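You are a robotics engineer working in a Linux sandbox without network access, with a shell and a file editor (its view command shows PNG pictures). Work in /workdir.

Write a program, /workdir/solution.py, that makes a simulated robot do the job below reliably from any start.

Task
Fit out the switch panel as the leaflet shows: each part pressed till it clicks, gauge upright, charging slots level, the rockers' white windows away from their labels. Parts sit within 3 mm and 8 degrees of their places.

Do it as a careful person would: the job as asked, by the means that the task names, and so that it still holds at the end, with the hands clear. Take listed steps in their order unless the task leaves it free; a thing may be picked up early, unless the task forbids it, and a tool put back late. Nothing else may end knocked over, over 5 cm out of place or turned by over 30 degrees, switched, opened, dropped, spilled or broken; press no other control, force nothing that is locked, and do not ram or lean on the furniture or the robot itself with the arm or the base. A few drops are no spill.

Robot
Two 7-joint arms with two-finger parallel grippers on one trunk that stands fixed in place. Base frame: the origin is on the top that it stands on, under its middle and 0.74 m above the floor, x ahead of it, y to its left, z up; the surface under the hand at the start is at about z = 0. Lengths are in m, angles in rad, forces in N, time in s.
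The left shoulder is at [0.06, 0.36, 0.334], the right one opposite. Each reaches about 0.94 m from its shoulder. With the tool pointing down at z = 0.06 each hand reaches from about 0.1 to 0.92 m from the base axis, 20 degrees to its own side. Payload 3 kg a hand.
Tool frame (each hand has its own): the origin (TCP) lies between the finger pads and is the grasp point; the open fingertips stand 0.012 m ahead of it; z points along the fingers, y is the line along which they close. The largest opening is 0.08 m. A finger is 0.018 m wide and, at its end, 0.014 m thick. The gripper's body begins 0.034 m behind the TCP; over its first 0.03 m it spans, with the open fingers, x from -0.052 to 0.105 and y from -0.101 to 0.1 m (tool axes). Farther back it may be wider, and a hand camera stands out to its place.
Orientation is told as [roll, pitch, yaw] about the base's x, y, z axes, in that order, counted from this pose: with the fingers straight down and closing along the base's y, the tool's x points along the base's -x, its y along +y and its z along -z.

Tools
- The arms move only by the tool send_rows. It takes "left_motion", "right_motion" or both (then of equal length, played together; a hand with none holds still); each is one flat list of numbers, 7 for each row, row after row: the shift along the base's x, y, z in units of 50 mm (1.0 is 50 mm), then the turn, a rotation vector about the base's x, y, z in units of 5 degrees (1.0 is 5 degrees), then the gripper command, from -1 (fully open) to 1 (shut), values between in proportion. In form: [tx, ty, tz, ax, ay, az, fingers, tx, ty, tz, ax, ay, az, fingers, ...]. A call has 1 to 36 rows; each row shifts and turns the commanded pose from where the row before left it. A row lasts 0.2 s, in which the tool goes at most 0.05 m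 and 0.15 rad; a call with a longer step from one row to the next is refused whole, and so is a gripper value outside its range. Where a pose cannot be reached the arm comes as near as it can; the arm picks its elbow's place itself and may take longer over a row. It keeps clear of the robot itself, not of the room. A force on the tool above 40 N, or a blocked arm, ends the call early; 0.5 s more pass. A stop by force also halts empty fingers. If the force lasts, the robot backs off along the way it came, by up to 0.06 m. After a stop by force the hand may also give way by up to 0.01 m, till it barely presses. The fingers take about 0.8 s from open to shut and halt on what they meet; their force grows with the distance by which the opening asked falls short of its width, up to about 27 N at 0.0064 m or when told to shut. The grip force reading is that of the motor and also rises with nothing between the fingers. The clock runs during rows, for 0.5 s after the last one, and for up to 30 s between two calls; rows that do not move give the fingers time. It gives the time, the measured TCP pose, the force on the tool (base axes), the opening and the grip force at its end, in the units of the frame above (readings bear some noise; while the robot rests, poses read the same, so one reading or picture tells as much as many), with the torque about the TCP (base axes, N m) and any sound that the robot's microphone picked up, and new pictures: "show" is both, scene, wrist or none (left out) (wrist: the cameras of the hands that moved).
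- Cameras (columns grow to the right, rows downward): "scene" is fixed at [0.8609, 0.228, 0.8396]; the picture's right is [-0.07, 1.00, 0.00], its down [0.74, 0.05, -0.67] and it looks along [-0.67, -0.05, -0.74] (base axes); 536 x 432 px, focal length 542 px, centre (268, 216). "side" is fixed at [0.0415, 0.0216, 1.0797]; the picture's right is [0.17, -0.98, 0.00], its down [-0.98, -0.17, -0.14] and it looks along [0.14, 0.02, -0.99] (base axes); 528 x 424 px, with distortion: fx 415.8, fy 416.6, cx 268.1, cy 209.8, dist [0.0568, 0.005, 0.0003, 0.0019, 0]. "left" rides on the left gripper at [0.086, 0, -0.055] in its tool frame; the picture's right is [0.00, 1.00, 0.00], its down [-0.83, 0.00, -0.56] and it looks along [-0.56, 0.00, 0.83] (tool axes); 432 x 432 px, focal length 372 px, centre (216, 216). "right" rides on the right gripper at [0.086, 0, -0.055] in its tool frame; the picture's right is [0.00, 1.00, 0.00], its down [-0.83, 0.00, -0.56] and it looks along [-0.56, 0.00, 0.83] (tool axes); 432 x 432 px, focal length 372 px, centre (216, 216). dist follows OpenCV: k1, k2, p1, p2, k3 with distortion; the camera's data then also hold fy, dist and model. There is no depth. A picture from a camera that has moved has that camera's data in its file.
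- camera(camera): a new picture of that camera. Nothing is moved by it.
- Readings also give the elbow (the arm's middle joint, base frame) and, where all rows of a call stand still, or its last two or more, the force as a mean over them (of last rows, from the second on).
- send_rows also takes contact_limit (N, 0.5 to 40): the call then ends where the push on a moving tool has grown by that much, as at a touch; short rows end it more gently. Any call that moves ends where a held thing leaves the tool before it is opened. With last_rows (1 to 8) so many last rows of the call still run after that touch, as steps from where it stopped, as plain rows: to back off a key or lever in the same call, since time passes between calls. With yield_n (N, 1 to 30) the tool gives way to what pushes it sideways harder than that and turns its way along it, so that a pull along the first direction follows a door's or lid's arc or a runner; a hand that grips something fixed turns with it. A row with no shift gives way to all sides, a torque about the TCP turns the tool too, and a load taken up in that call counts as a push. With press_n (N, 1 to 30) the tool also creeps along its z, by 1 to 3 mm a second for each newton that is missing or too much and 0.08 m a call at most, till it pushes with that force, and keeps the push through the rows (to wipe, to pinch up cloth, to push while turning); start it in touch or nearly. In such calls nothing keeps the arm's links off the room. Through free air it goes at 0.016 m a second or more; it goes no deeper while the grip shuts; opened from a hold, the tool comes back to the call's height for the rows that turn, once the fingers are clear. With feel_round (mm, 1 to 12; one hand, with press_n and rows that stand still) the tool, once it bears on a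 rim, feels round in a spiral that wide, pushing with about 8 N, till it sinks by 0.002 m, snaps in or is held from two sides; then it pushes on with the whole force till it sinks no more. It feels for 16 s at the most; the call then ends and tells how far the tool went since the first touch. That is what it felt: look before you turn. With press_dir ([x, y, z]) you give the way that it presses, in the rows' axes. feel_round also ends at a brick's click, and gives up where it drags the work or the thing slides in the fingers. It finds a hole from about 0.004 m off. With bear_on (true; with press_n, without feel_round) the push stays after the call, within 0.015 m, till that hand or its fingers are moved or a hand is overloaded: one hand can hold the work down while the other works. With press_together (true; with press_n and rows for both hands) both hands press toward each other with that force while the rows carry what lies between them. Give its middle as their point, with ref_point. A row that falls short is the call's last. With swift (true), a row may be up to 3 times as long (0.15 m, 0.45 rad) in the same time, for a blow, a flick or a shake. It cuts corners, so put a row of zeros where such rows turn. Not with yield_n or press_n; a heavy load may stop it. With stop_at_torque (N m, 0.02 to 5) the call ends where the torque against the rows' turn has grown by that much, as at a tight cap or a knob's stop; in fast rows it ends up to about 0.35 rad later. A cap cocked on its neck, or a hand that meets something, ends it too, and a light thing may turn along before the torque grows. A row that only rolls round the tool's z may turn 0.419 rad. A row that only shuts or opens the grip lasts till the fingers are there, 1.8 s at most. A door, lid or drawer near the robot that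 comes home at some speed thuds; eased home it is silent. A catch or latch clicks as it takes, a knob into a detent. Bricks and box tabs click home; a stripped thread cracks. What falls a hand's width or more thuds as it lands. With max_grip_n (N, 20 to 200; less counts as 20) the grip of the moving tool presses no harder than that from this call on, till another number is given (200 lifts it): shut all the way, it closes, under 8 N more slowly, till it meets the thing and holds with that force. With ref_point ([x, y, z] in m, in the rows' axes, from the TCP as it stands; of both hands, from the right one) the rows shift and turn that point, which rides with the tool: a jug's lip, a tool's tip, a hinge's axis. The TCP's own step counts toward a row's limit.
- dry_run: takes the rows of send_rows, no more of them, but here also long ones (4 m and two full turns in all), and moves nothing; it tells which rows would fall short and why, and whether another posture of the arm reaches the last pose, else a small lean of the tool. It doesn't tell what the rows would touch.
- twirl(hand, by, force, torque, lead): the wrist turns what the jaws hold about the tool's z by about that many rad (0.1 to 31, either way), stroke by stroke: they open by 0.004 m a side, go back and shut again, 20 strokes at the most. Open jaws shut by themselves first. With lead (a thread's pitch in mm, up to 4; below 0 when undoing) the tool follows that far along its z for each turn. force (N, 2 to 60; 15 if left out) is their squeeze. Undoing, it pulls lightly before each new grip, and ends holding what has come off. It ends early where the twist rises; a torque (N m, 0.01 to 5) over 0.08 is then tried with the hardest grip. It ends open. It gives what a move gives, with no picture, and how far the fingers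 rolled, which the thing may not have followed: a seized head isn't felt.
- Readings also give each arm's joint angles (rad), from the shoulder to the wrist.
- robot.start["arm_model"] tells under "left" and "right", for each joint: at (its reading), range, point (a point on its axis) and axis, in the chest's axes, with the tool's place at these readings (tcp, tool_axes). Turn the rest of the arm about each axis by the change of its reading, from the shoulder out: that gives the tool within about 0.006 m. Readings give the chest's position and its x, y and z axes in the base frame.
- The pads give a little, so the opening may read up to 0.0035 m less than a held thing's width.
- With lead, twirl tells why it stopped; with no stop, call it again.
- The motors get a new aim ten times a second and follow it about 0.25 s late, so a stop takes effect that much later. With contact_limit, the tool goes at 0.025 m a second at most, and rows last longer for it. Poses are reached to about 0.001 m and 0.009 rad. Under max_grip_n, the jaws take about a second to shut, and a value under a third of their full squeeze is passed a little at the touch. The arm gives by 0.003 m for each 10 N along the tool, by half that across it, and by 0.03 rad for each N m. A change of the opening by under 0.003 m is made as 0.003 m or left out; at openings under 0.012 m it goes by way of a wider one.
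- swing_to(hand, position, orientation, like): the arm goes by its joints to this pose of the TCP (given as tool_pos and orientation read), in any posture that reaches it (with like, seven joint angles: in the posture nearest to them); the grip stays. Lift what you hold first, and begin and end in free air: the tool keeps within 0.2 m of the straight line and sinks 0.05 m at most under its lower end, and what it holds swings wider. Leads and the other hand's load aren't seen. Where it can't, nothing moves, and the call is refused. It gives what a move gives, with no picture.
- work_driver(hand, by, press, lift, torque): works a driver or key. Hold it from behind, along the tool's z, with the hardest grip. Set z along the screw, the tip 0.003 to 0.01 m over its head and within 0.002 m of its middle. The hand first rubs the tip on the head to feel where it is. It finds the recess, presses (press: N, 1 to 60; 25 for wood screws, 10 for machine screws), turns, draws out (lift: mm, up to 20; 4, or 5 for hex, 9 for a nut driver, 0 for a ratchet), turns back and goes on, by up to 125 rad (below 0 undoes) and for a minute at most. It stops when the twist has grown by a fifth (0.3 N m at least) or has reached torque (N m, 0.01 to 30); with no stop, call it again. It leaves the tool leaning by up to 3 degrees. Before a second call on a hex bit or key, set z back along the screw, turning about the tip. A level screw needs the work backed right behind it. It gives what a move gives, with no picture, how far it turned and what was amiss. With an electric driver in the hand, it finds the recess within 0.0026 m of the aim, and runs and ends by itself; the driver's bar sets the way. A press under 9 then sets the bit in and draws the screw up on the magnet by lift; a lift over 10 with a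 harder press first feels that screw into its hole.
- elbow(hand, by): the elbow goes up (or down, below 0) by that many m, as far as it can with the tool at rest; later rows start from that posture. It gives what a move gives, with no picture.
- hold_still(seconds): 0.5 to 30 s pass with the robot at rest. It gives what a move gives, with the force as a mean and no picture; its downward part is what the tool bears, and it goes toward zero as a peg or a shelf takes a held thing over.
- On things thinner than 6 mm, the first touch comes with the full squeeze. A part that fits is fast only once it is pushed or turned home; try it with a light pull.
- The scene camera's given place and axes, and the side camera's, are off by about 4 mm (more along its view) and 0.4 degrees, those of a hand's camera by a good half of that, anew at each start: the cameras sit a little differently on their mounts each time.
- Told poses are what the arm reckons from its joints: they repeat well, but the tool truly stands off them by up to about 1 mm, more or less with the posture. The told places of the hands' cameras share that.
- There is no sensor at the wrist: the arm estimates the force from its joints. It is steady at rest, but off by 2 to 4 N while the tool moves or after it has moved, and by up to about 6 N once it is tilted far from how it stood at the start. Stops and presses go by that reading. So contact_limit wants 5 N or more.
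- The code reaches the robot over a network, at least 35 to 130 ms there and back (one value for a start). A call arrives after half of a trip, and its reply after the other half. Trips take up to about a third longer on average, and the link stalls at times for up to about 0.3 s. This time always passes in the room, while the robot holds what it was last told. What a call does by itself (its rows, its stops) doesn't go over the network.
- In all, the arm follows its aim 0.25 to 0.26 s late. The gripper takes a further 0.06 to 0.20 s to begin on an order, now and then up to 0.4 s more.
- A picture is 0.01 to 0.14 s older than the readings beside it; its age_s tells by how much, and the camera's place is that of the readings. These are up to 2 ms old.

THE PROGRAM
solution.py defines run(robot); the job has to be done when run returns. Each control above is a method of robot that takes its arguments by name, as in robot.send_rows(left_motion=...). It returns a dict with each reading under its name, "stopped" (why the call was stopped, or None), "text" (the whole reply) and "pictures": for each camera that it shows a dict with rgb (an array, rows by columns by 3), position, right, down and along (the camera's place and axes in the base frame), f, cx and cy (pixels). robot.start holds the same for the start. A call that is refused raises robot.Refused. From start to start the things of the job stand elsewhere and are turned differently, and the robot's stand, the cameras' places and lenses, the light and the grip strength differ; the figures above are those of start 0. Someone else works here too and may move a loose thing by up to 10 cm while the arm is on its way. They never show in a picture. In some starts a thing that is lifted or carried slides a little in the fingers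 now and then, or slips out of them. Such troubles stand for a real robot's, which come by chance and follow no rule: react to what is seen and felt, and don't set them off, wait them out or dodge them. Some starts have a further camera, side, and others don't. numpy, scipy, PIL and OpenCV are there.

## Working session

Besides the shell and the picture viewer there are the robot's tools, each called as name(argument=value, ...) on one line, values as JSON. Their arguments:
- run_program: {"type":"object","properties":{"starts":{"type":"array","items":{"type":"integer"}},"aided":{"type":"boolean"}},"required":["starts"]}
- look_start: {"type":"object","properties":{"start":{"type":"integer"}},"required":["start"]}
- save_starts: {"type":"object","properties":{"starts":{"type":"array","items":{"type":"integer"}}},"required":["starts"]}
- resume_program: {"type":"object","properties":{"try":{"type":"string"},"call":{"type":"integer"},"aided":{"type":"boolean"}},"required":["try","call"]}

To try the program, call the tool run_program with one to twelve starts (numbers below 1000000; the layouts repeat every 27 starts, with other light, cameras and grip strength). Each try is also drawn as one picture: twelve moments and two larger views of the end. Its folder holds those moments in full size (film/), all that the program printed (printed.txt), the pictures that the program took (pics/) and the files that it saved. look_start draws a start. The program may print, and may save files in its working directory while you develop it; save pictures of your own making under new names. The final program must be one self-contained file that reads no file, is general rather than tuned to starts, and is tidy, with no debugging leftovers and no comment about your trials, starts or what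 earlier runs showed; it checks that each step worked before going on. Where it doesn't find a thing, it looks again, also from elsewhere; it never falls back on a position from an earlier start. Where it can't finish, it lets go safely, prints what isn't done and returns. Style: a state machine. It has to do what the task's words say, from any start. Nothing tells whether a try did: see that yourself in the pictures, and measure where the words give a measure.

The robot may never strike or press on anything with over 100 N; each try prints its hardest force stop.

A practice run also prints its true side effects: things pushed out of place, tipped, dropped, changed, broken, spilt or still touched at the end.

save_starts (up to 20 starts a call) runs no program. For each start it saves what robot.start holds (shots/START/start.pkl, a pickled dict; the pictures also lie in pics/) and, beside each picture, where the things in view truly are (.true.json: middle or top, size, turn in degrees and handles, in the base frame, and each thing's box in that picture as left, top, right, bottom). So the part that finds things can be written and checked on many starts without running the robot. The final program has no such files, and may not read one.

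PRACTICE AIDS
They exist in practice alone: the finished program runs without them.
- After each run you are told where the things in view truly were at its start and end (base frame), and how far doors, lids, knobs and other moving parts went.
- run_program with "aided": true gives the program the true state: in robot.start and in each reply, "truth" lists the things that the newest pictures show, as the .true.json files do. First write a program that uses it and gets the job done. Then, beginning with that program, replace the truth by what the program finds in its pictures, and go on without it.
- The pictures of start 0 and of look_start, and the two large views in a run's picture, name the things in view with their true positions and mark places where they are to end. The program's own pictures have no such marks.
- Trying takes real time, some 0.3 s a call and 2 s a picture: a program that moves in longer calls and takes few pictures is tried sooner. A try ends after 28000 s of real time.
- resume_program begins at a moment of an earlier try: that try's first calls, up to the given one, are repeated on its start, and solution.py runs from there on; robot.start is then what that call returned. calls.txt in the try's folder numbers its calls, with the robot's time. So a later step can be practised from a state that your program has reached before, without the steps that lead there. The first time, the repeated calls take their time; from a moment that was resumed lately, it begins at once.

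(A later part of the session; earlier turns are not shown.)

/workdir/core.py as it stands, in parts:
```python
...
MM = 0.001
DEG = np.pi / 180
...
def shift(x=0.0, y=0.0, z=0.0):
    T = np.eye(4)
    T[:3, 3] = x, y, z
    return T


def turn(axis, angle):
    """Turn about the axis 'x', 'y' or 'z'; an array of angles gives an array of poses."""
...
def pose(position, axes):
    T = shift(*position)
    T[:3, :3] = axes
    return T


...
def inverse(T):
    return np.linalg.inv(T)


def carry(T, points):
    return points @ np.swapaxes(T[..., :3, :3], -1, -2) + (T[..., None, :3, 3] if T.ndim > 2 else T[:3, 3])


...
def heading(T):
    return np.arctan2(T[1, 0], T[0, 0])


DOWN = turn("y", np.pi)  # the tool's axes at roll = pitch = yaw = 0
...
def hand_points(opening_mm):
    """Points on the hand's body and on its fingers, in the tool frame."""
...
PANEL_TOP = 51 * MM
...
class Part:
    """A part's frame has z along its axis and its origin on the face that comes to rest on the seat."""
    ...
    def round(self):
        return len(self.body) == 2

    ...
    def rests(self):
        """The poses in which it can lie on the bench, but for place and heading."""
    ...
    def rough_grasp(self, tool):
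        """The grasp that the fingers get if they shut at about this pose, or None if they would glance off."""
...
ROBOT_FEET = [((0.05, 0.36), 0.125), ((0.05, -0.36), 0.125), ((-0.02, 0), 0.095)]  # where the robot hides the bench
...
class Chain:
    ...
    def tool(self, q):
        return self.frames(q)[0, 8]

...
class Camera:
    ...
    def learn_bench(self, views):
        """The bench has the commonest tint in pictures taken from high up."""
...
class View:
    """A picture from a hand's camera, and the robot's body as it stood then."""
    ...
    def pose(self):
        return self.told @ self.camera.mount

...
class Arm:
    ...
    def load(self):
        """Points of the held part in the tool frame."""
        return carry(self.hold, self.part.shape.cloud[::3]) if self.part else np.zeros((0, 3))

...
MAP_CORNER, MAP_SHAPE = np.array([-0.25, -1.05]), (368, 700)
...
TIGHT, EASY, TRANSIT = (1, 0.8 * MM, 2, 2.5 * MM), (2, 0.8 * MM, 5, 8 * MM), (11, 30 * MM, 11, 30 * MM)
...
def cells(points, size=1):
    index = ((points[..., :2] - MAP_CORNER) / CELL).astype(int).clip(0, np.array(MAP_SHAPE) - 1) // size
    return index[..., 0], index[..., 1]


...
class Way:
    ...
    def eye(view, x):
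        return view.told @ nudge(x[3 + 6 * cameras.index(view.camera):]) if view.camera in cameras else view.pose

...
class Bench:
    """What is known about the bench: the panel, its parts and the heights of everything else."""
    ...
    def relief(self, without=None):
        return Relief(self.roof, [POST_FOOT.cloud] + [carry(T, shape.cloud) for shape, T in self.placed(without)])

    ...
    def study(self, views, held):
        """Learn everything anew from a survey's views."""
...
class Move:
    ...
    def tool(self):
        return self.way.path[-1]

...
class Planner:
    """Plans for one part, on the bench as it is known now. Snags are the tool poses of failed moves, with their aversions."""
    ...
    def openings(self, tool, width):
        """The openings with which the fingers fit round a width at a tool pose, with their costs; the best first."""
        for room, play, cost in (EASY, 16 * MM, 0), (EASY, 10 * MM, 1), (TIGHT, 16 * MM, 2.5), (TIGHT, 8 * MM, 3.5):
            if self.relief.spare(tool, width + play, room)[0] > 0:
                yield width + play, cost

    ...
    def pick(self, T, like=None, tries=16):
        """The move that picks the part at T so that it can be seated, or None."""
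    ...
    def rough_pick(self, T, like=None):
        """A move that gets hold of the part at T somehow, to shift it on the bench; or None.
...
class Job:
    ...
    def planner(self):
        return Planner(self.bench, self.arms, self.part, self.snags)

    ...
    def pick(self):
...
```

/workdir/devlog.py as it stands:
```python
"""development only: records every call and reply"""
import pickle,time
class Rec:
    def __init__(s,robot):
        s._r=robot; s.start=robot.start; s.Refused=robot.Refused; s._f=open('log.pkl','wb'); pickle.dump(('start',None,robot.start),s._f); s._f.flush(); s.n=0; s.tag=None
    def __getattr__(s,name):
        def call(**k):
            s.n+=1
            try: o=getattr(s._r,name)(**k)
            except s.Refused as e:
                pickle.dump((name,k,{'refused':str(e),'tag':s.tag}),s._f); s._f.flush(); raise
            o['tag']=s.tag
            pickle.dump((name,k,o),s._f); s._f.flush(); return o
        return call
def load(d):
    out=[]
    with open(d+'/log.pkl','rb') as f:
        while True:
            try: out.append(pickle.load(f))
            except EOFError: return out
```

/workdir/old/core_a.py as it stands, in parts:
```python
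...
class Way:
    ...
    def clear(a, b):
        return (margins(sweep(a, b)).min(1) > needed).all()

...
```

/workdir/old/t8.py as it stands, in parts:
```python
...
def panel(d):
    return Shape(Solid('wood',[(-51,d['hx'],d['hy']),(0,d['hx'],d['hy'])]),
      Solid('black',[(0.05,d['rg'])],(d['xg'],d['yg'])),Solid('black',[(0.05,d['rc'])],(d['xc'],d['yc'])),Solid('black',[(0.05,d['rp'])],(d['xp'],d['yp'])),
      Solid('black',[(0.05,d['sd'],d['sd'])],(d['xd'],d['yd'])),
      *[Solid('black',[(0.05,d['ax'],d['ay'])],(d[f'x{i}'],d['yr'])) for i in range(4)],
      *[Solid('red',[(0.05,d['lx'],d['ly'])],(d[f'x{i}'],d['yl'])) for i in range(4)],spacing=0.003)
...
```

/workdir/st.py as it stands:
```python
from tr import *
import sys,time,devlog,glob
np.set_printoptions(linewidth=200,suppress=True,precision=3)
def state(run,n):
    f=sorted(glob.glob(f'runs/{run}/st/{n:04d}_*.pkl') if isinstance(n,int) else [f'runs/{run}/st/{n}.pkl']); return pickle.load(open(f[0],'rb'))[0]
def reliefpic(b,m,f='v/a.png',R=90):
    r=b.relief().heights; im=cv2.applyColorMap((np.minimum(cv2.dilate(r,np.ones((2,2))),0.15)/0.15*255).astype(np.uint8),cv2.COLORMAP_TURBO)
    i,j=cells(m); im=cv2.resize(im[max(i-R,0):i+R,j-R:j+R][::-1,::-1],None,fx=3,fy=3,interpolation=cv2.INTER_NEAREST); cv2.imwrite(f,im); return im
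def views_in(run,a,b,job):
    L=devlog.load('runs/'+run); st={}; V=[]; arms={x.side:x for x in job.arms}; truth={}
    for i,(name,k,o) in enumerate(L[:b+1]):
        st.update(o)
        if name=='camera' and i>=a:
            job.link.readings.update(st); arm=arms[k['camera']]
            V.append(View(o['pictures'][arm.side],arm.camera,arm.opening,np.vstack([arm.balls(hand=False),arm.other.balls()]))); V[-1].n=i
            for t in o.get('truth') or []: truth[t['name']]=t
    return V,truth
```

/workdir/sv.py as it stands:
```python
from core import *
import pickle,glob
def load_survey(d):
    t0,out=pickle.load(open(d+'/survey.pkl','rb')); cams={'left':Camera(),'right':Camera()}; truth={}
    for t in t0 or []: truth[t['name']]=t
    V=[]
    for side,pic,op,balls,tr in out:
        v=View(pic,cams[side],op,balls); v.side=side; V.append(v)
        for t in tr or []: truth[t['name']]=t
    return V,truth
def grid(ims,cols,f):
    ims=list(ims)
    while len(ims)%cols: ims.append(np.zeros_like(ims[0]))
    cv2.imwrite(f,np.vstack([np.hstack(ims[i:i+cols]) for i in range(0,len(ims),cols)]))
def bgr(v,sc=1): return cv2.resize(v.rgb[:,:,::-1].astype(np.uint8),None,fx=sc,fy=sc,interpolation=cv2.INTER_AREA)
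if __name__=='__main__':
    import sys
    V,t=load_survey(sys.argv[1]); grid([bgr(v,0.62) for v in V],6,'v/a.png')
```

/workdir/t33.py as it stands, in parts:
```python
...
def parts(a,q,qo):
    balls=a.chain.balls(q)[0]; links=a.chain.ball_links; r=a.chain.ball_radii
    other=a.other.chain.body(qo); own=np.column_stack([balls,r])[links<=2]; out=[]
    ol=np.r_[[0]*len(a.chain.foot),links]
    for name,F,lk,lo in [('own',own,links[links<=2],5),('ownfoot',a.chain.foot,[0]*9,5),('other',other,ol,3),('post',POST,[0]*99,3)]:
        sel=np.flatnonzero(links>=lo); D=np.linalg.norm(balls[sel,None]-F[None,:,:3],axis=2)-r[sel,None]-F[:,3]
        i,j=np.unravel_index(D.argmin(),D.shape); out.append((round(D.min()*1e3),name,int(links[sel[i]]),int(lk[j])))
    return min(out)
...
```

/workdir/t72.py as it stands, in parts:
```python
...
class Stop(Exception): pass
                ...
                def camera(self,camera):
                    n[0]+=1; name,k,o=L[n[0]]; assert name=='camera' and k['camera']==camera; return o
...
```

```bash
cd /workdir && export OPENBLAS_NUM_THREADS=1 && cat devrun.py | head -70; cat > t130.py <<'E'
import json,glob,numpy as np,cv2,sys
run=sys.argv[1]; P=np.array(eval(sys.argv[2])); lo=int(sys.argv[3])
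rows=[]
for f in glob.glob(f'runs/{run}/pics/*.json'):
    n=int(f.split('/')[-1].split('_')[0])
    if n<lo: continue
    d=json.load(open(f)); 
    if 'position' not in d: print(d.keys()); break
    v=P-np.array(d['position']); z=v@d['along']
    u=np.array([v@d['right'],v@d['down']])/z*d['f']+[d['cx'],d['cy']]
    if z>0 and (u>40).all() and (u<390).all() and d['position'][0]>P[0]-0.02: rows.append((np.linalg.norm(v),n,f,u))
rows.sort(key=lambda r:r[0]); ims=[]
for r in rows[:8]:
    im=cv2.imread(r[2].replace('.json','.png')); u=r[3].astype(int); im=cv2.copyMakeBorder(im,80,80,80,80,0)[u[1]:u[1]+160,u[0]:u[0]+160]
    im=cv2.resize(im,None,fx=2,fy=2,interpolation=cv2.INTER_CUBIC); cv2.putText(im,str(r[1]),(5,20),0,0.6,(0,0,255),2); ims.append(im)
cv2.imwrite('v/a.png',np.vstack([np.hstack(ims[:4]),np.hstack(ims[4:])])); print([(round(r[0],2),r[1]) for r in rows[:8]])
E
python t130.py 052_start400 "[0.358,-0.187,0.013]" 650
```

```text
"""development harness: logs states, fits and truth; can resume from a saved state"""
import os
os.environ['OPENBLAS_NUM_THREADS']='1'
import core,pickle,time,traceback,sys
from core import *
from devlog import Rec
NAMES={'gauge':'battery gauge','charging outlet':'charging outlet','power outlet':'power outlet','dimmer':'dimmer unit','knob':'dimmer knob',**{c+' rocker':c+' rocker switch' for c in ROCKER_COLOURS}}
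def overlay(view,shape,Ts,hidden=None,sc=2):
    im=cv2.resize(view.rgb[:,:,::-1].astype(np.uint8),None,fx=sc,fy=sc,interpolation=cv2.INTER_CUBIC)
    for T,col in zip(Ts,[(0,255,0),(0,0,255),(255,255,0)]):
        _,uv,_=view.edge_points(shape,inverse(view.pose)@T,hidden or (lambda p:np.zeros(len(p),bool)))
        for u in uv: cv2.circle(im,tuple(np.round((u+0.5)*sc-0.5).astype(int).tolist()),1,col,-1)
    return im
def run(robot,stop=None):
    rec=Rec(robot); log=open('trace.txt','w'); os.makedirs('st',exist_ok=True); os.makedirs('fit',exist_ok=True)
    def say(*a): print(*a,file=log,flush=True)
    job=Job(rec) if 'arm_model' in robot.start and robot.start.get('clock',0)<0.01 else None; state=job and job.raise_hands
    if job is None:
        path=open('/workdir/resume.txt').read().split()
        job,name=pickle.load(open(path[0],'rb')); job.link.robot=rec; job.link.readings.update(robot.start); state=getattr(job,path[1] if len(path)>1 else name); rec.n=int(path[0].split('/')[-1][:4])
    fit0=core.fit; cur=['']
    def fit(shape,T,sights,frame,sigmas):
        R,m=fit0(shape,T,sights,frame,sigmas); part=next((p for p in job.bench.parts if p.shape is shape),None); name=part.name if part else 'panel'
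        t=next((t for t in job.link.readings.get('truth') or [] if t['name']==NAMES.get(name,'switch panel')),None); e=''
        if t: e=f" truth-err {((carry(R,shape.middle)-t['centre'])*1e3).round(1)} tilt {np.arccos(R[2,2].clip(-1,1))/DEG:.0f}/{t['tilt']} yaw {heading(R)/DEG:.0f}/{t['yaw']}"
        d=step_of(inverse(frame)@R@inverse(T)@frame)
        say(f"      fit {name[:6]} m {m:.2f} moved {(d[:3]*1e3).round(1)} {(d[3:]/DEG).round(1)}{e}")
        cv2.imwrite(f'fit/{rec.n:04d}_{cur[0]}_{name[:3]}.jpg',np.hstack([overlay(view,shape,[R],hidden) for view,hidden in sights]))
        return R,m
    core.fit=fit
    t0=time.time()
    while state:
        cur[0]=state.__name__
        job.link.robot=None
        for p in job.bench.parts: p.shape.aspects={}
        pickle.dump((job,cur[0]),open(f'st/{rec.n:04d}_{cur[0]}.pkl','wb')); job.link.robot=rec
        m=job.move
        say(f"{rec.n} t={job.link.readings['clock']:.0f}/{time.time()-t0:.0f} {cur[0]} [{job.part.name}]"+(f" {m.arm.side} {m.grasp and m.grasp.kind} {m.cost:.1f}" if m and cur[0] in('approach','hold_out','carry_to_seat','pick') else ''))
        if stop and stop(job,cur[0]): break
        try: state=state()
        except Setback as e:
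            job.trouble,state=e,job.recover; say('   !!',e)
        except Exception:
            say(traceback.format_exc()); traceback.print_exc(); break
[(np.float64(0.39), 1509), (np.float64(0.41), 1511), (np.float64(0.44), 710), (np.float64(0.44), 800), (np.float64(0.44), 985), (np.float64(0.44), 1228), (np.float64(0.44), 885), (np.float64(0.44), 798)]
```

View /workdir/v/a.png

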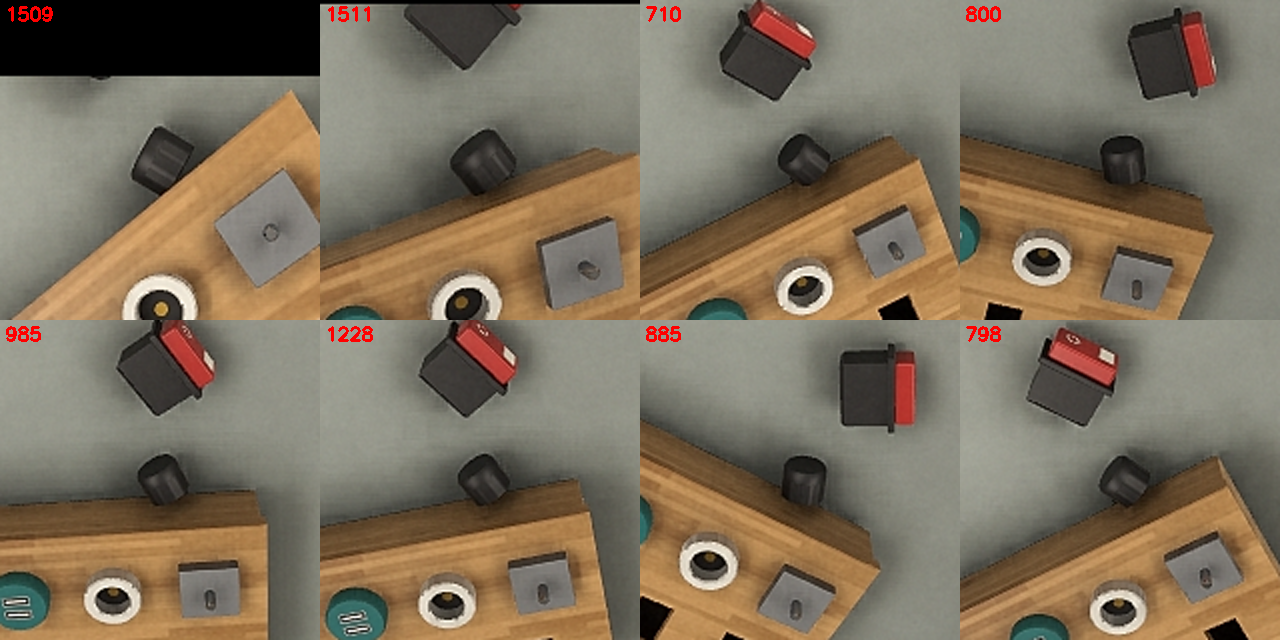

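```bash
cd /workdir && sed -n '/^class Bench/,/def find_panel/p' solution.py; grep -n "" runs/052_start400/calls.txt | sed -n 560,660p | awk '{printf "%s %s %s; ", $1,$2,$4}' | cut -c1-2500
```

```text
class Bench:
    """What is known about the bench: the panel, its parts and the heights of everything else."""

    def __init__(self):
        self.panel, self.parts = None, leaflet_parts()
        self.roof = np.full(MAP_SHAPE, UNSEEN, np.float32)
        self.once_free = np.zeros(MAP_SHAPE, bool)  # where nothing but the parts can be
        self.doubts = []  # parts and places at which a closer look did not find them

    @property
    def seated(self):
        return [part for part in self.parts if part.seated]

    def placed(self, without=None):
        """Shapes and poses of the panel, the seated parts and the resting ones."""
        if self.panel is None:
            return []
        return [(PANEL, self.panel)] + [(part.shape, self.panel @ part.seat if part.seated else part.pose)
                                        for part in self.parts if part is not without and (part.seated or part.pose is not None)]

    def relief(self, without=None):
        return Relief(self.roof, [POST_FOOT.cloud] + [carry(T, shape.cloud) for shape, T in self.placed(without)])

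    def near(self, place, without, radius=0.13):
        """Solids and poses of the things that may hide what is at a place."""
        return [(shape.solids[:1] if shape is PANEL else shape.solids, T) for shape, T in self.placed(without)
                if np.linalg.norm(T[:2, 3] - place[:2]) < radius + shape.radius]

    def study(self, views, held):
        """Learn everything anew from a survey's views."""
        self.find_panel(views)
        roof = carve(views, past_tape=False)
        loose = [part for part in self.parts if not part.seated and part not in held]
        for part in loose:
            part.pose = None
        for part in sorted(loose, key=lambda part: -PAINTS.index(part.paint)):
            self.find_part(part, views, roof)
        roof = carve(views, past_tape=True)
        for shape, T in self.placed():
            corners = carry(T, shape.corners)
            footprint = np.zeros(MAP_SHAPE, np.float32)
            cv2.fillConvexPoly(footprint, cv2.convexHull(np.column_stack(cells(corners)[::-1]).astype(np.int32)), 1)
            top = corners[:, 2].max()
            for cells_round, height in (1, 1), (3, top + 0.03), (7, 0.022), (10 if shape is PANEL else 0, 0.03):
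                roof[roof < widen(footprint, cells_round) * height] = 0
        self.once_free |= widen(roof, 2) == 0
        for centre, radius in ROBOT_FEET:
            roof[np.linalg.norm(cell_points()[..., :2] - centre, axis=2) < radius] = 0
        roof[cell_points()[..., 0] < BENCH_BACK] = 0
        self.roof = np.maximum(roof, widen(roof * (roof > 0.17), 4))

    def find_panel(self, views):
560:560 962.6 swing_to; 561:561 962.7 camera; 562:562 964.8 swing_to; 563:563 964.9 camera; 564:564 967.3 swing_to; 565:565 969.3 swing_to; 566:566 970.9 swing_to; 567:567 972.7 swing_to; 568:568 975.2 swing_to; 569:569 977.6 swing_to; 570:570 977.7 camera; 571:571 979.1 swing_to; 572:572 979.2 camera; 573:573 981.6 swing_to; 574:574 981.7 camera; 575:575 984.6 swing_to; 576:576 984.7 camera; 577:577 986.1 swing_to; 578:578 986.2 camera; 579:579 988.2 swing_to; 580:580 990.2 swing_to; 581:581 992.2 swing_to; 582:582 994.2 swing_to; 583:583 994.3 camera; 584:584 996.4 swing_to; 585:585 998.4 swing_to; 586:586 998.5 camera; 587:587 1000.1 swing_to; 588:588 1000.2 camera; 589:589 1002.6 swing_to; 590:590 1005.0 swing_to; 591:591 1005.1 camera; 592:592 1007.3 swing_to; 593:593 1007.4 camera; 594:594 1009.8 swing_to; 595:595 1012.2 swing_to; 596:596 1012.3 camera; 597:597 1014.4 swing_to; 598:598 1016.3 swing_to; 599:599 1018.1 swing_to; 600:600 1020.2 swing_to; 601:601 1020.3 camera; 602:602 1022.9 swing_to; 603:603 1025.4 swing_to; 604:604 1025.5 camera; 605:605 1027.2 swing_to; 606:606 1027.3 camera; 607:607 1029.4 swing_to; 608:608 1029.6 camera; 609:609 1031.5 swing_to; 610:610 1033.3 swing_to; 611:611 1050.3 swing_to; 612:612 1052.7 swing_to; 613:613 1052.8 camera; 614:614 1054.8 swing_to; 615:615 1054.9 camera; 616:616 1056.3 swing_to; 617:617 1056.4 camera; 618:618 1059.2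 swing_to; 619:619 1059.3 camera; 620:620 1061.8 swing_to; 621:621 1061.9 camera; 622:622 1064.2 swing_to; 623:623 1066.5 swing_to; 624:624 1068.8 swing_to; 625:625 1071.1 swing_to; 626:626 1071.2 camera; 627:627 1073.6 swing_to; 628:628 1075.8 swing_to; 629:629 1076.0 camera; 630:630 1077.9 swing_to; 631:631 1078.0 camera; 632:632 1080.2 swing_to; 633:633 1082.4 swing_to; 634:634 1082.5 camera; 635:635 1084.5 swing_to; 636:636 1084.6 camera; 637:637 1086.1 swing_to; 638:638 1086.2 camera; 639:639 1088.9 swing_to; 640:640 1091.3 swing_to; 641:641 1093.8 swing_to; 642:642 1097.1 swing_to; 643:643 1097.2 camera; 644:644 1099.3 swing_to; 645:645 1099.4 camera; 646:646 1101.2 swing_to; 647:647 1101.3 camera; 648:648 1104.2 swing_to; 649:649 1104.3 camera; 650:650 1106.6 swing_to; 651:651 1106.8 camera; 652:652 1109.1 swing_to; 653:653 1109.2 camera; 654:654 1111.3 swing_to; 655:655 1113.3 swing_to; 656:656 1115.1 swing_to; 657:657 1116.9 swing_to; 658:658 1119.3 swing_to; 659:659 1122.5 swing_to; 660:660 1122.6 camera; 
```

```bash
cd /workdir && export OPENBLAS_NUM_THREADS=1 && for d in runs/*_start49 runs/*_start76 runs/*_start22; do [ -d $d/st ] && echo $d $(ls $d/st | wc -l); done; ls runs | tail -22 | tr '\n' ' '; echo; grep -l "rough_pick" t*.py | tr '\n' ' '; cat runs/052_start400/pics/1509_*.json | head -c 600; cat tr.py | head -20
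```

```text
045_start302 045_start303 045_start38 047_start202 048_start202 050_start200 050_start202 050_start203 050_start204 050_start300 050_start301 051_start200 051_start204 051_start300 051_start301 051_start303 052_start400 052_start401 052_start402 052_start403 052_start404 052_start405 
t23b.py t32.py t57.py t59.py t91.py t95.py t99.py {"position": [0.3402, -0.2179, 0.3993], "right": [-0.6156, -0.7523, -0.2346], "down": [-0.7611, 0.4903, 0.4247], "along": [-0.2045, 0.44, -0.8744], "f": 371.5, "cx": 216.0, "cy": 216.0, "age_s": 0.06}"""dev: truth helpers"""
from sv import *
NAMES={'gauge':'battery gauge','charging outlet':'charging outlet','power outlet':'power outlet','dimmer':'dimmer unit','knob':'dimmer knob',**{c+' rocker':c+' rocker switch' for c in ROCKER_COLOURS}}
def true_pose(part,t): return shift(*t['centre'])@turn('z',(t['yaw']+(180 if t['tilt'] else 0))*DEG)@turn('y',t['tilt']*DEG)@shift(*-part.shape.middle)
def true_panel(t): return shift(*t['centre'][:2],PANEL_TOP)@turn('z',t['yaw']*DEG)
def survey(s):
    V,truth=load_survey(glob.glob(f'runs/*_start{s}/survey.pkl')[0][:-11])
    for side in ('left','right'):
        vs=[v for v in V if v.side==side]; vs[0].camera.learn_bench(vs)
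    return V,truth
```

```bash
cd /workdir && export OPENBLAS_NUM_THREADS=1 && cat t95.py; echo ------; cat t99.py; echo -----; for d in runs/*; do [ -d $d/st ] && echo -n "${d#runs/} "; done; echo; cat devlog.py; ls runs/052_start400/pics | grep png | sed 's/_.*//' | sort -n | awk 'NR==1{a=$1;p=$1;next} {if($1-p>12){printf "%d-%d ",a,p; a=$1} p=$1} END{print a"-"p}'
```

```text
from st import *
job=pickle.load(open('v/job56.pkl','rb')); p=job.bench.parts[0]
def detail(arm,q,oq): return body_gap(arm,arm.chain.balls(q),arm.other.chain.body(oq))[0]
job.snags=[]
for a in job.arms: a.random=np.random.default_rng(0)
for k in range(5):
    t0=time.time(); pl=job.planner(); m=pl.pick(p.pose) or pl.rough_pick(p.pose)
    print(m and (m.arm.side,m.grasp.kind,round(m.cost,1),np.round(m.tool[:3,3],3),np.round(Rotation.from_matrix((m.tool@DOWN)[:3,:3]).as_euler('ZYX')/DEG),np.round([detail(m.arm,q,m.way.other_q) for q in m.way.postures],3)),f'{time.time()-t0:.1f}s')
    if m: job.snags.append((m.tool,15))
------
from st import *
import core
job=state('035_start59','0163_survey'); b=job.bench
b.once_free=widen(b.roof,2)==0
for c,r in ROBOT_FEET: b.once_free[np.linalg.norm(cell_points()[...,:2]-c,axis=2)<r]=False
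b.once_free[cell_points()[...,0]<BENCH_BACK]=False
pickle.dump((job,'survey'),open('v/0163_survey.pkl','wb'))
s0=core.settle
def spy(part,T,views,reach):
    T,m=s0(part,T,views,reach)
    if part.name=='power outlet' and m>0.3: print('   ',round(m,2),np.round(carry(T,part.shape.middle),3),round(np.arccos(T[2,2].clip(-1,1))/DEG),f'{time.time()-t0:.0f}s')
    return T,m
core.settle=spy
for a,z in (163,249),(249,329):
    job=pickle.load(open('v/0163_survey.pkl','rb'))[0]; b=job.bench; j2=state('036_start59',f'{z:04d}_choose')
    V,truth=views_in('036_start59',a-163,z-163,j2); t0=time.time(); b.study(V,[])
    print([(p.name[:5],None if p.pose is None else round(1e3*np.linalg.norm(carry(p.pose,p.shape.middle)-truth[NAMES[p.name]]['centre']))) for p in b.parts if not p.seated],time.time()-t0)
    p=b.parts[2]
    if p.pose is not None:
        pl=job.planner(); m=pl.pick(p.pose) or pl.rough_pick(p.pose); print(m and (m.arm.side,m.grasp.kind,m.cost))
-----
022_start29 022_start30 022_start37 022_start41 022_start45 022_start53 023_start27 023_start30 023_start39 023_start40 023_start48 023_start53 024_start40 025_start40 026_start40 027_start40 028_start30 028_start31 028_start32 028_start35 028_start43 028_start44 029_start35 030_start35 032_start104 032_start62 032_start77 032_start79 034_start131 034_start56 034_start58 034_start64 034_start67 034_start89 035_start54 035_start55 035_start56 035_start57 035_start59 035_start60 036_start59 037_start59 038_start34 038_start35 038_start36 038_start38 038_start44 038_start59 039_start31 039_start37 039_start38 039_start43 039_start59 039_start62 044_start200 044_start201 044_start202 044_start203 044_start204 044_start205 050_start200 050_start202 050_start203 050_start204 050_start300 050_start301 051_start200 051_start204 051_start300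 051_start301 051_start303 
"""development only: records every call and reply"""
import pickle,time
class Rec:
    def __init__(s,robot):
        s._r=robot; s.start=robot.start; s.Refused=robot.Refused; s._f=open('log.pkl','wb'); pickle.dump(('start',None,robot.start),s._f); s._f.flush(); s.n=0; s.tag=None
    def __getattr__(s,name):
        def call(**k):
            s.n+=1
            try: o=getattr(s._r,name)(**k)
            except s.Refused as e:
                pickle.dump((name,k,{'refused':str(e),'tag':s.tag}),s._f); s._f.flush(); raise
            o['tag']=s.tag
            pickle.dump((name,k,o),s._f); s._f.flush(); return o
        return call
def load(d):
    out=[]
    with open(d+'/log.pkl','rb') as f:
        while True:
            try: out.append(pickle.load(f))
            except EOFError: return out
0-79 92-92 117-185 199-301 320-359 377-379 392-392 413-418 433-460 473-568 584-1552
```

```bash
cd /workdir && export OPENBLAS_NUM_THREADS=1 && cat > t131.py <<'E'
from st import *
import json
def pic_views(run,a,b,job):
    arms={x.side:x for x in job.arms}; V=[]
    for f in sorted(glob.glob(f'runs/{run}/pics/*.json'),key=lambda f:int(f.split('/')[-1].split('_')[0])):
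        n,side=f.split('/')[-1][:-5].split('_'); n=int(n)
        if a<=n<=b and side in arms:
            d=json.load(open(f)); d['rgb']=cv2.imread(f[:-5]+'.png')[:,:,::-1]; V.append(View(d,arms[side].camera,0.08)); V[-1].n=n; V[-1].side=side
    return V
if __name__=='__main__':
    print(ls if 0 else [f for f in sorted(os.listdir('runs/051_start303/st')) if 'choose' in f][:3])
    job=state('051_start303','0066_choose'); job.bench=Bench(); b=job.bench
    V=pic_views('052_start400',1,80,job); print(len(V))
    for a in job.arms: a.camera.mount=np.eye(4); a.camera.learn_bench([v for v in V if v.side==a.side])
    b.study(V,[None,None])
    for p in b.parts[:4]: p.seated=True; p.pose=None
    k=b.parts[4]; k.last_place=np.array([0.34,-0.2,0.1]); job.part=k
    V=pic_views('052_start400',690,810,job); print(len(V),[v.n for v in V][::6])
    b.study(V,[None,None])
    for p in b.parts[4:]: print(p.name,None if p.pose is None else (carry(p.pose,p.shape.middle),p.pose[:3,2]))
    print(b.panel[:3,3],heading(b.panel)/DEG)
    job.snags=[]; pickle.dump(job,open('v/job400.pkl','wb'))
    reliefpic(b,k.pose[:3,3],R=60)
E
sed -i 's/^import json/import json,os/; s/print(ls if 0 else /print(/' t131.py; time python t131.py
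```

```text
['0066_choose.pkl', '0128_choose.pkl', '0181_choose.pkl']
22
42 [691, 708, 725, 742, 762, 779, 798]
knob (array([ 0.358, -0.186,  0.013]), array([0.919, 0.394, 0.   ]))
red rocker (array([ 0.428, -0.194,  0.012]), array([ 0.533, -0.841,  0.096]))
green rocker (array([0.129, 0.218, 0.012]), array([-0.384,  0.918,  0.096]))
blue rocker (array([0.236, 0.117, 0.012]), array([-0.196, -0.976,  0.096]))
yellow rocker (array([0.362, 0.067, 0.012]), array([-0.985, -0.144,  0.096]))
[ 0.27  -0.114  0.051] -90.1123525215529
real	0m42.004s
user	0m47.285s
sys	0m1.733s
```

View /workdir/v/a.png

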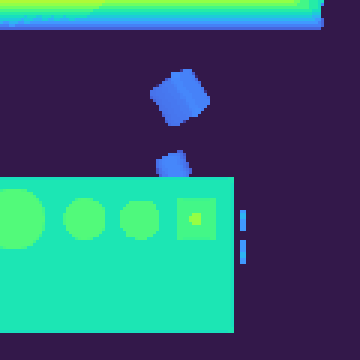

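```bash
cd /workdir && export OPENBLAS_NUM_THREADS=1 && cat > t132.py <<'E'
from st import *
import collections,core
job=pickle.load(open('v/job400.pkl','rb')); k=job.part
C=collections.Counter()
rg=Part.rough_grasp; rf=Planner.reach_for; wd=Planner.way_down
def rg2(s,t):
    g=rg(s,t); C['grasp' if g else 'nograsp']+=1; return g
def rf2(s,T,g,like):
    C['reach']+=1; tool=T@g.tool
    C['open']+=bool(list(s.openings(tool,g.width)))
    yield from rf(s,T,g,like)
def wd2(s,*a):
    w=wd(s,*a); C['way' if w else 'noway']+=1; return w
Part.rough_grasp=rg2; Planner.reach_for=rf2; Planner.way_down=wd2
for i in range(4):
    C.clear(); t0=time.time(); pl=job.planner(); m=pl.pick(k.pose) or pl.rough_pick(k.pose)
    print(m and (m.arm.side,m.grasp.kind,round(m.cost,1),np.round(m.tool[:3,3],3),np.round(Rotation.from_matrix((m.tool@DOWN)[:3,:3]).as_euler('ZYX')/DEG)),dict(C),f'{time.time()-t0:.1f}s')
E
python t132.py
```

```text
None {'reach': 3, 'open': 0, 'grasp': 1562, 'nograsp': 777} 0.9s
None {'reach': 3, 'open': 0, 'grasp': 1548, 'nograsp': 774} 0.7s
None {'reach': 3, 'open': 0, 'grasp': 1575, 'nograsp': 775} 0.7s
None {'reach': 3, 'open': 0, 'grasp': 1592, 'nograsp': 742} 0.7s
```

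```bash
cd /workdir && export OPENBLAS_NUM_THREADS=1 && cat > t133.py <<'E'
from st import *
job=pickle.load(open('v/job400.pkl','rb')); k=job.part; T=k.pose; pl=job.planner(); mid=carry(T,k.shape.middle); r=pl.relief
def parts(tool,op):
    body,f=hand_points(round(op/MM)); out=[]
    for P,(c,h) in zip((f,body),(TIGHT[:2],TIGHT[2:])):
        P=carry(tool,P); out.append(round(1e3*((P[:,2]-r.widened(c)[cells(P)]).min()-h)))
    return out
for yaw in (0,10,23):
  for pitch in (-15,0,15,30):
    row=[]
    for out,z in ((0,.02),(3,.02),(6,.02),(3,.024),(6,.024)):
        tool=shift(mid[0]+out*MM,mid[1],z)@turn('z',(180+yaw)*DEG)@turn('y',-pitch*DEG)@DOWN
        g=k.rough_grasp(inverse(T)@tool)
        row.append((g and round(g.width/MM),parts(T@g.tool if g else tool,(g.width if g else .03)+8*MM)))
    print(yaw,pitch,row)
E
python t133.py
```

```text
0 -15 [(31, [-32, -36]), (None, [-24, -36]), (None, [-16, -36]), (None, [-20, -32]), (None, [-12, -32])]
0 0 [(31, [-41, -21]), (31, [5, -21]), (None, [5, -21]), (None, [9, -17]), (None, [9, -17])]
0 15 [(31, [-41, -7]), (31, [-39, 0]), (None, [4, 2]), (31, [-35, 4]), (None, [8, 6])]
0 30 [(31, [-38, -27]), (31, [-38, -24]), (None, [-35, -23]), (31, [-34, -20]), (None, [-31, -19])]
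10 -15 [(29, [-46, -36]), (29, [-43, -36]), (28, [-32, -36]), (29, [-39, -32]), (28, [-28, -32])]
10 0 [(29, [-44, -21]), (29, [-44, -21]), (28, [-41, -21]), (None, [-40, -17]), (None, [-37, -16])]
10 15 [(29, [-42, -6]), (29, [-41, -6]), (None, [-41, -4]), (None, [-37, -2]), (None, [-37, 0])]
10 30 [(29, [-42, -24]), (29, [-40, -20]), (29, [-38, -20]), (None, [-36, -16]), (None, [-34, -16])]
23 -15 [(26, [-46, -36]), (26, [-46, -36]), (26, [-46, -36]), (26, [-42, -32]), (26, [-42, -32])]
23 0 [(26, [-44, -21]), (26, [-44, -21]), (26, [-44, -11]), (26, [-40, -17]), (26, [-40, -7])]
23 15 [(26, [-45, -11]), (26, [-43, -11]), (26, [-42, -11]), (26, [-39, -7]), (26, [-38, -7])]
23 30 [(26, [-47, -12]), (26, [-44, -11]), (26, [-42, -11]), (26, [-40, -7]), (26, [-38, -7])]
```

```bash
cd /workdir && export OPENBLAS_NUM_THREADS=1 && cp -r src src_bak_052 && cp core.py sol_052.py && cat > t134.py <<'E'
"""parts dropped against the panel: how many can be picked"""
from st import *
import os
RUNS='051_start200 051_start204 051_start300 051_start301 051_start303 044_start201 044_start202 044_start203 044_start205 039_start31 039_start37 039_start43 035_start54 035_start55 035_start57 035_start60'.split()
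def cases(run,n):
    f=sorted(glob.glob(f'runs/{run}/st/*_choose.pkl'))[0]
    rng=np.random.default_rng(int(run.split('start')[1]))
    for c in range(n):
        job=pickle.load(open(f,'rb'))[0]; b=job.bench; i=int(rng.choice([0,1,2,3,4,4,5,6,7,8])); p=job.part=b.parts[i]; job.snags=[]
        if not hasattr(b,'once_free'): b.once_free=np.zeros(MAP_SHAPE,bool)
        for q in b.parts[:i]: q.seated=True; q.pose=None
        r=b.relief(without=p)
        for _ in range(200):
            rest=p.rests[rng.integers(len(p.rests))]; T=turn('z',rng.uniform(0,6.3))@rest
            s=rng.uniform(0,820); a,along_,d=((0,s-130,75) if s<260 else (180,s-390,75) if s<520 else (90,s-595,130) if s<670 else (270,s-745,130))
            T=shift(along_*MM,d*MM-carry(T,p.shape.corners)[:,1].min()+rng.choice([0,0,3,8])*MM)@T
            T=shift(z=-PANEL_TOP)@b.panel@turn('z',a*DEG)@T
            cl=carry(T,p.shape.cloud); h=r.heights[cells(cl)]
            if ((h>3*MM)&(abs(h-PANEL_TOP)>MM)).sum()==0 and cl[:,0].min()>0.03 and min(np.hypot(*(cl[:,:2]-c_).T).min()-rad*0.85 for c_,rad in ROBOT_FEET)>0: break
        p.pose=T; yield job,p
if __name__=='__main__':
    k=int(sys.argv[1]); out=[]
    for run in RUNS[k::2]:
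        row=[]
        for c,(job,p) in enumerate(cases(run,12)):
            pl=job.planner(); m=pl.pick(p.pose) or pl.rough_pick(p.pose) or pl.rough_pick(p.pose)
            row.append(p.name[:2]+('+' if m else '-')); out.append((run,c,p.name,bool(m)))
        print(run,' '.join(row),flush=True)
    pickle.dump(out,open(f'v/wall{k}.pkl','wb')); print(np.mean([o[3] for o in out]))
E
(timeout 560 python t134.py 0 > v/w0.txt 2>&1 &) ; time timeout 560 python t134.py 1 > v/w1.txt 2>&1; sleep 20; cat v/w0.txt v/w1.txt
```

```text
051_start200 ga+ ch+ kn+ ch+ gr+ bl+ bl+ ye+ kn+ gr+ ga+ ch+
051_start300 ga- kn+ ch- kn- re+ di+ kn+ ch+ kn+ kn+ ye+ ch+
051_start303 kn+ po+ ga+ di+ gr+ ga+ gr+ kn- di+ re+ di+ ch+
044_start202 ch+ re+ po+ kn+ ga+ ch+ di+ kn+ di+ gr+ kn+ ye+
044_start205 kn+ ch+ kn+ bl+ di+ re+ po+ ga+ re+ ch+ ga+ po+
039_start37 ch+ gr+ kn+ po+ po+ di+ kn+ gr+ re+ po+ ch+ ch+
035_start54 di+ ye+ kn+ po+ re+ po- kn- ye+ bl+ kn- ga+ di+
035_start57 ga+ kn- po+ ye+ kn- di+ gr+ bl+ ye+ di+ ye+ re+
0.90625
051_start204 gr+ po+ di+ re+ kn- re+ di+ kn+ re+ kn+ po+ kn+
051_start301 po+ ye+ gr+ po+ kn+ re+ di+ bl+ ye+ bl+ gr+ ye-
044_start201 po+ ch+ po+ ga+ re+ ga+ kn+ po+ gr+ gr+ ga+ re+
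044_start203 di+ po+ po+ kn+ kn+ kn+ bl+ gr+ po+ kn+ po+ di+
039_start31 kn+ di+ ch+ po+ ga+ kn+ di- gr+ kn+ ye- gr+ re+
039_start43 kn+ gr+ gr+ kn- ch+ ch+ ch+ kn+ ch+ bl+ gr+ re+
035_start55 ye+ po+ di+ kn+ ga+ di+ kn+ ga+ di+ ch+ re+ bl+
035_start60 ch+ ye+ bl+ re+ gr+ kn+ gr+ po+ kn+ kn+ ga+ kn+
0.9479166666666666
real	4m16.794s
user	4m12.358s
sys	0m1.853s
```

```bash
cd /workdir && export OPENBLAS_NUM_THREADS=1 && cat > t135.py <<'E'
from t134 import *
res=pickle.load(open('v/wall0.pkl','rb'))+pickle.load(open('v/wall1.pkl','rb')); bad=[(r,c) for r,c,n,ok in res if not ok]
jobs=[pickle.load(open('v/job400.pkl','rb'))]; ims=[]
for run in RUNS:
    want=[c for r,c in bad if r==run]
    if want:
        for c,(job,p) in enumerate(cases(run,max(want)+1)):
            if c in want: jobs.append(job)
for i,job in enumerate(jobs):
    p=job.part; m=carry(p.pose,p.shape.middle); print(i,p.name,m,'tilt',round(np.arccos(p.pose[2,2])/DEG),'axis in panel',(inverse(job.bench.panel)@p.pose)[:2,2].round(2))
    r=job.bench.relief().heights; r=np.pad(r,60); a,c=cells(m)
    im=cv2.applyColorMap((np.minimum(cv2.dilate(r,np.ones((2,2))),0.15)/0.15*255).astype(np.uint8),cv2.COLORMAP_TURBO)[a+20:a+100,c+20:c+100][::-1,::-1]
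    im=cv2.resize(im,None,fx=3,fy=3,interpolation=cv2.INTER_NEAREST); cv2.putText(im,str(i),(5,20),0,0.7,(255,255,255),2); ims.append(np.pad(im,((2,2),(2,2),(0,0))))
pickle.dump(jobs,open('v/wallbad.pkl','wb'))
cv2.imwrite('v/a.png',np.vstack([np.hstack(ims[i:i+5]) for i in (0,5,10)]))
E
python t135.py
```

```text
0 knob [ 0.358 -0.186  0.013] tilt 90 axis in panel [-0.4   0.92]
1 knob [0.061 0.06  0.013] tilt 90 axis in panel [0.46 0.89]
2 gauge [ 0.172 -0.289  0.026] tilt 81 axis in panel [0.32 0.93]
3 charging outlet [ 0.177 -0.372  0.021] tilt 180 axis in panel [ 0. -0.]
4 knob [ 0.303 -0.476  0.013] tilt 90 axis in panel [-0.79  0.61]
5 yellow rocker [0.171 0.294 0.021] tilt 82 axis in panel [ 0.79 -0.59]
6 knob [ 0.365 -0.039  0.01 ] tilt 0 axis in panel [0. 0.]
7 dimmer [0.171 0.295 0.022] tilt 0 axis in panel [0. 0.]
8 yellow rocker [0.172 0.295 0.021] tilt 180 axis in panel [ 0. -0.]
9 knob [ 0.37  -0.032  0.013] tilt 90 axis in panel [ 0.08 -1.  ]
10 power outlet [0.463 0.053 0.02 ] tilt 0 axis in panel [0. 0.]
11 knob [0.305 0.064 0.01 ] tilt 180 axis in panel [0. 0.]
12 knob [0.221 0.066 0.013] tilt 90 axis in panel [-0.72 -0.69]
13 knob [ 0.187 -0.438  0.013] tilt 90 axis in panel [ 0.26 -0.97]
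14 knob [ 0.182 -0.31   0.01 ] tilt 0 axis in panel [0. 0.]
```

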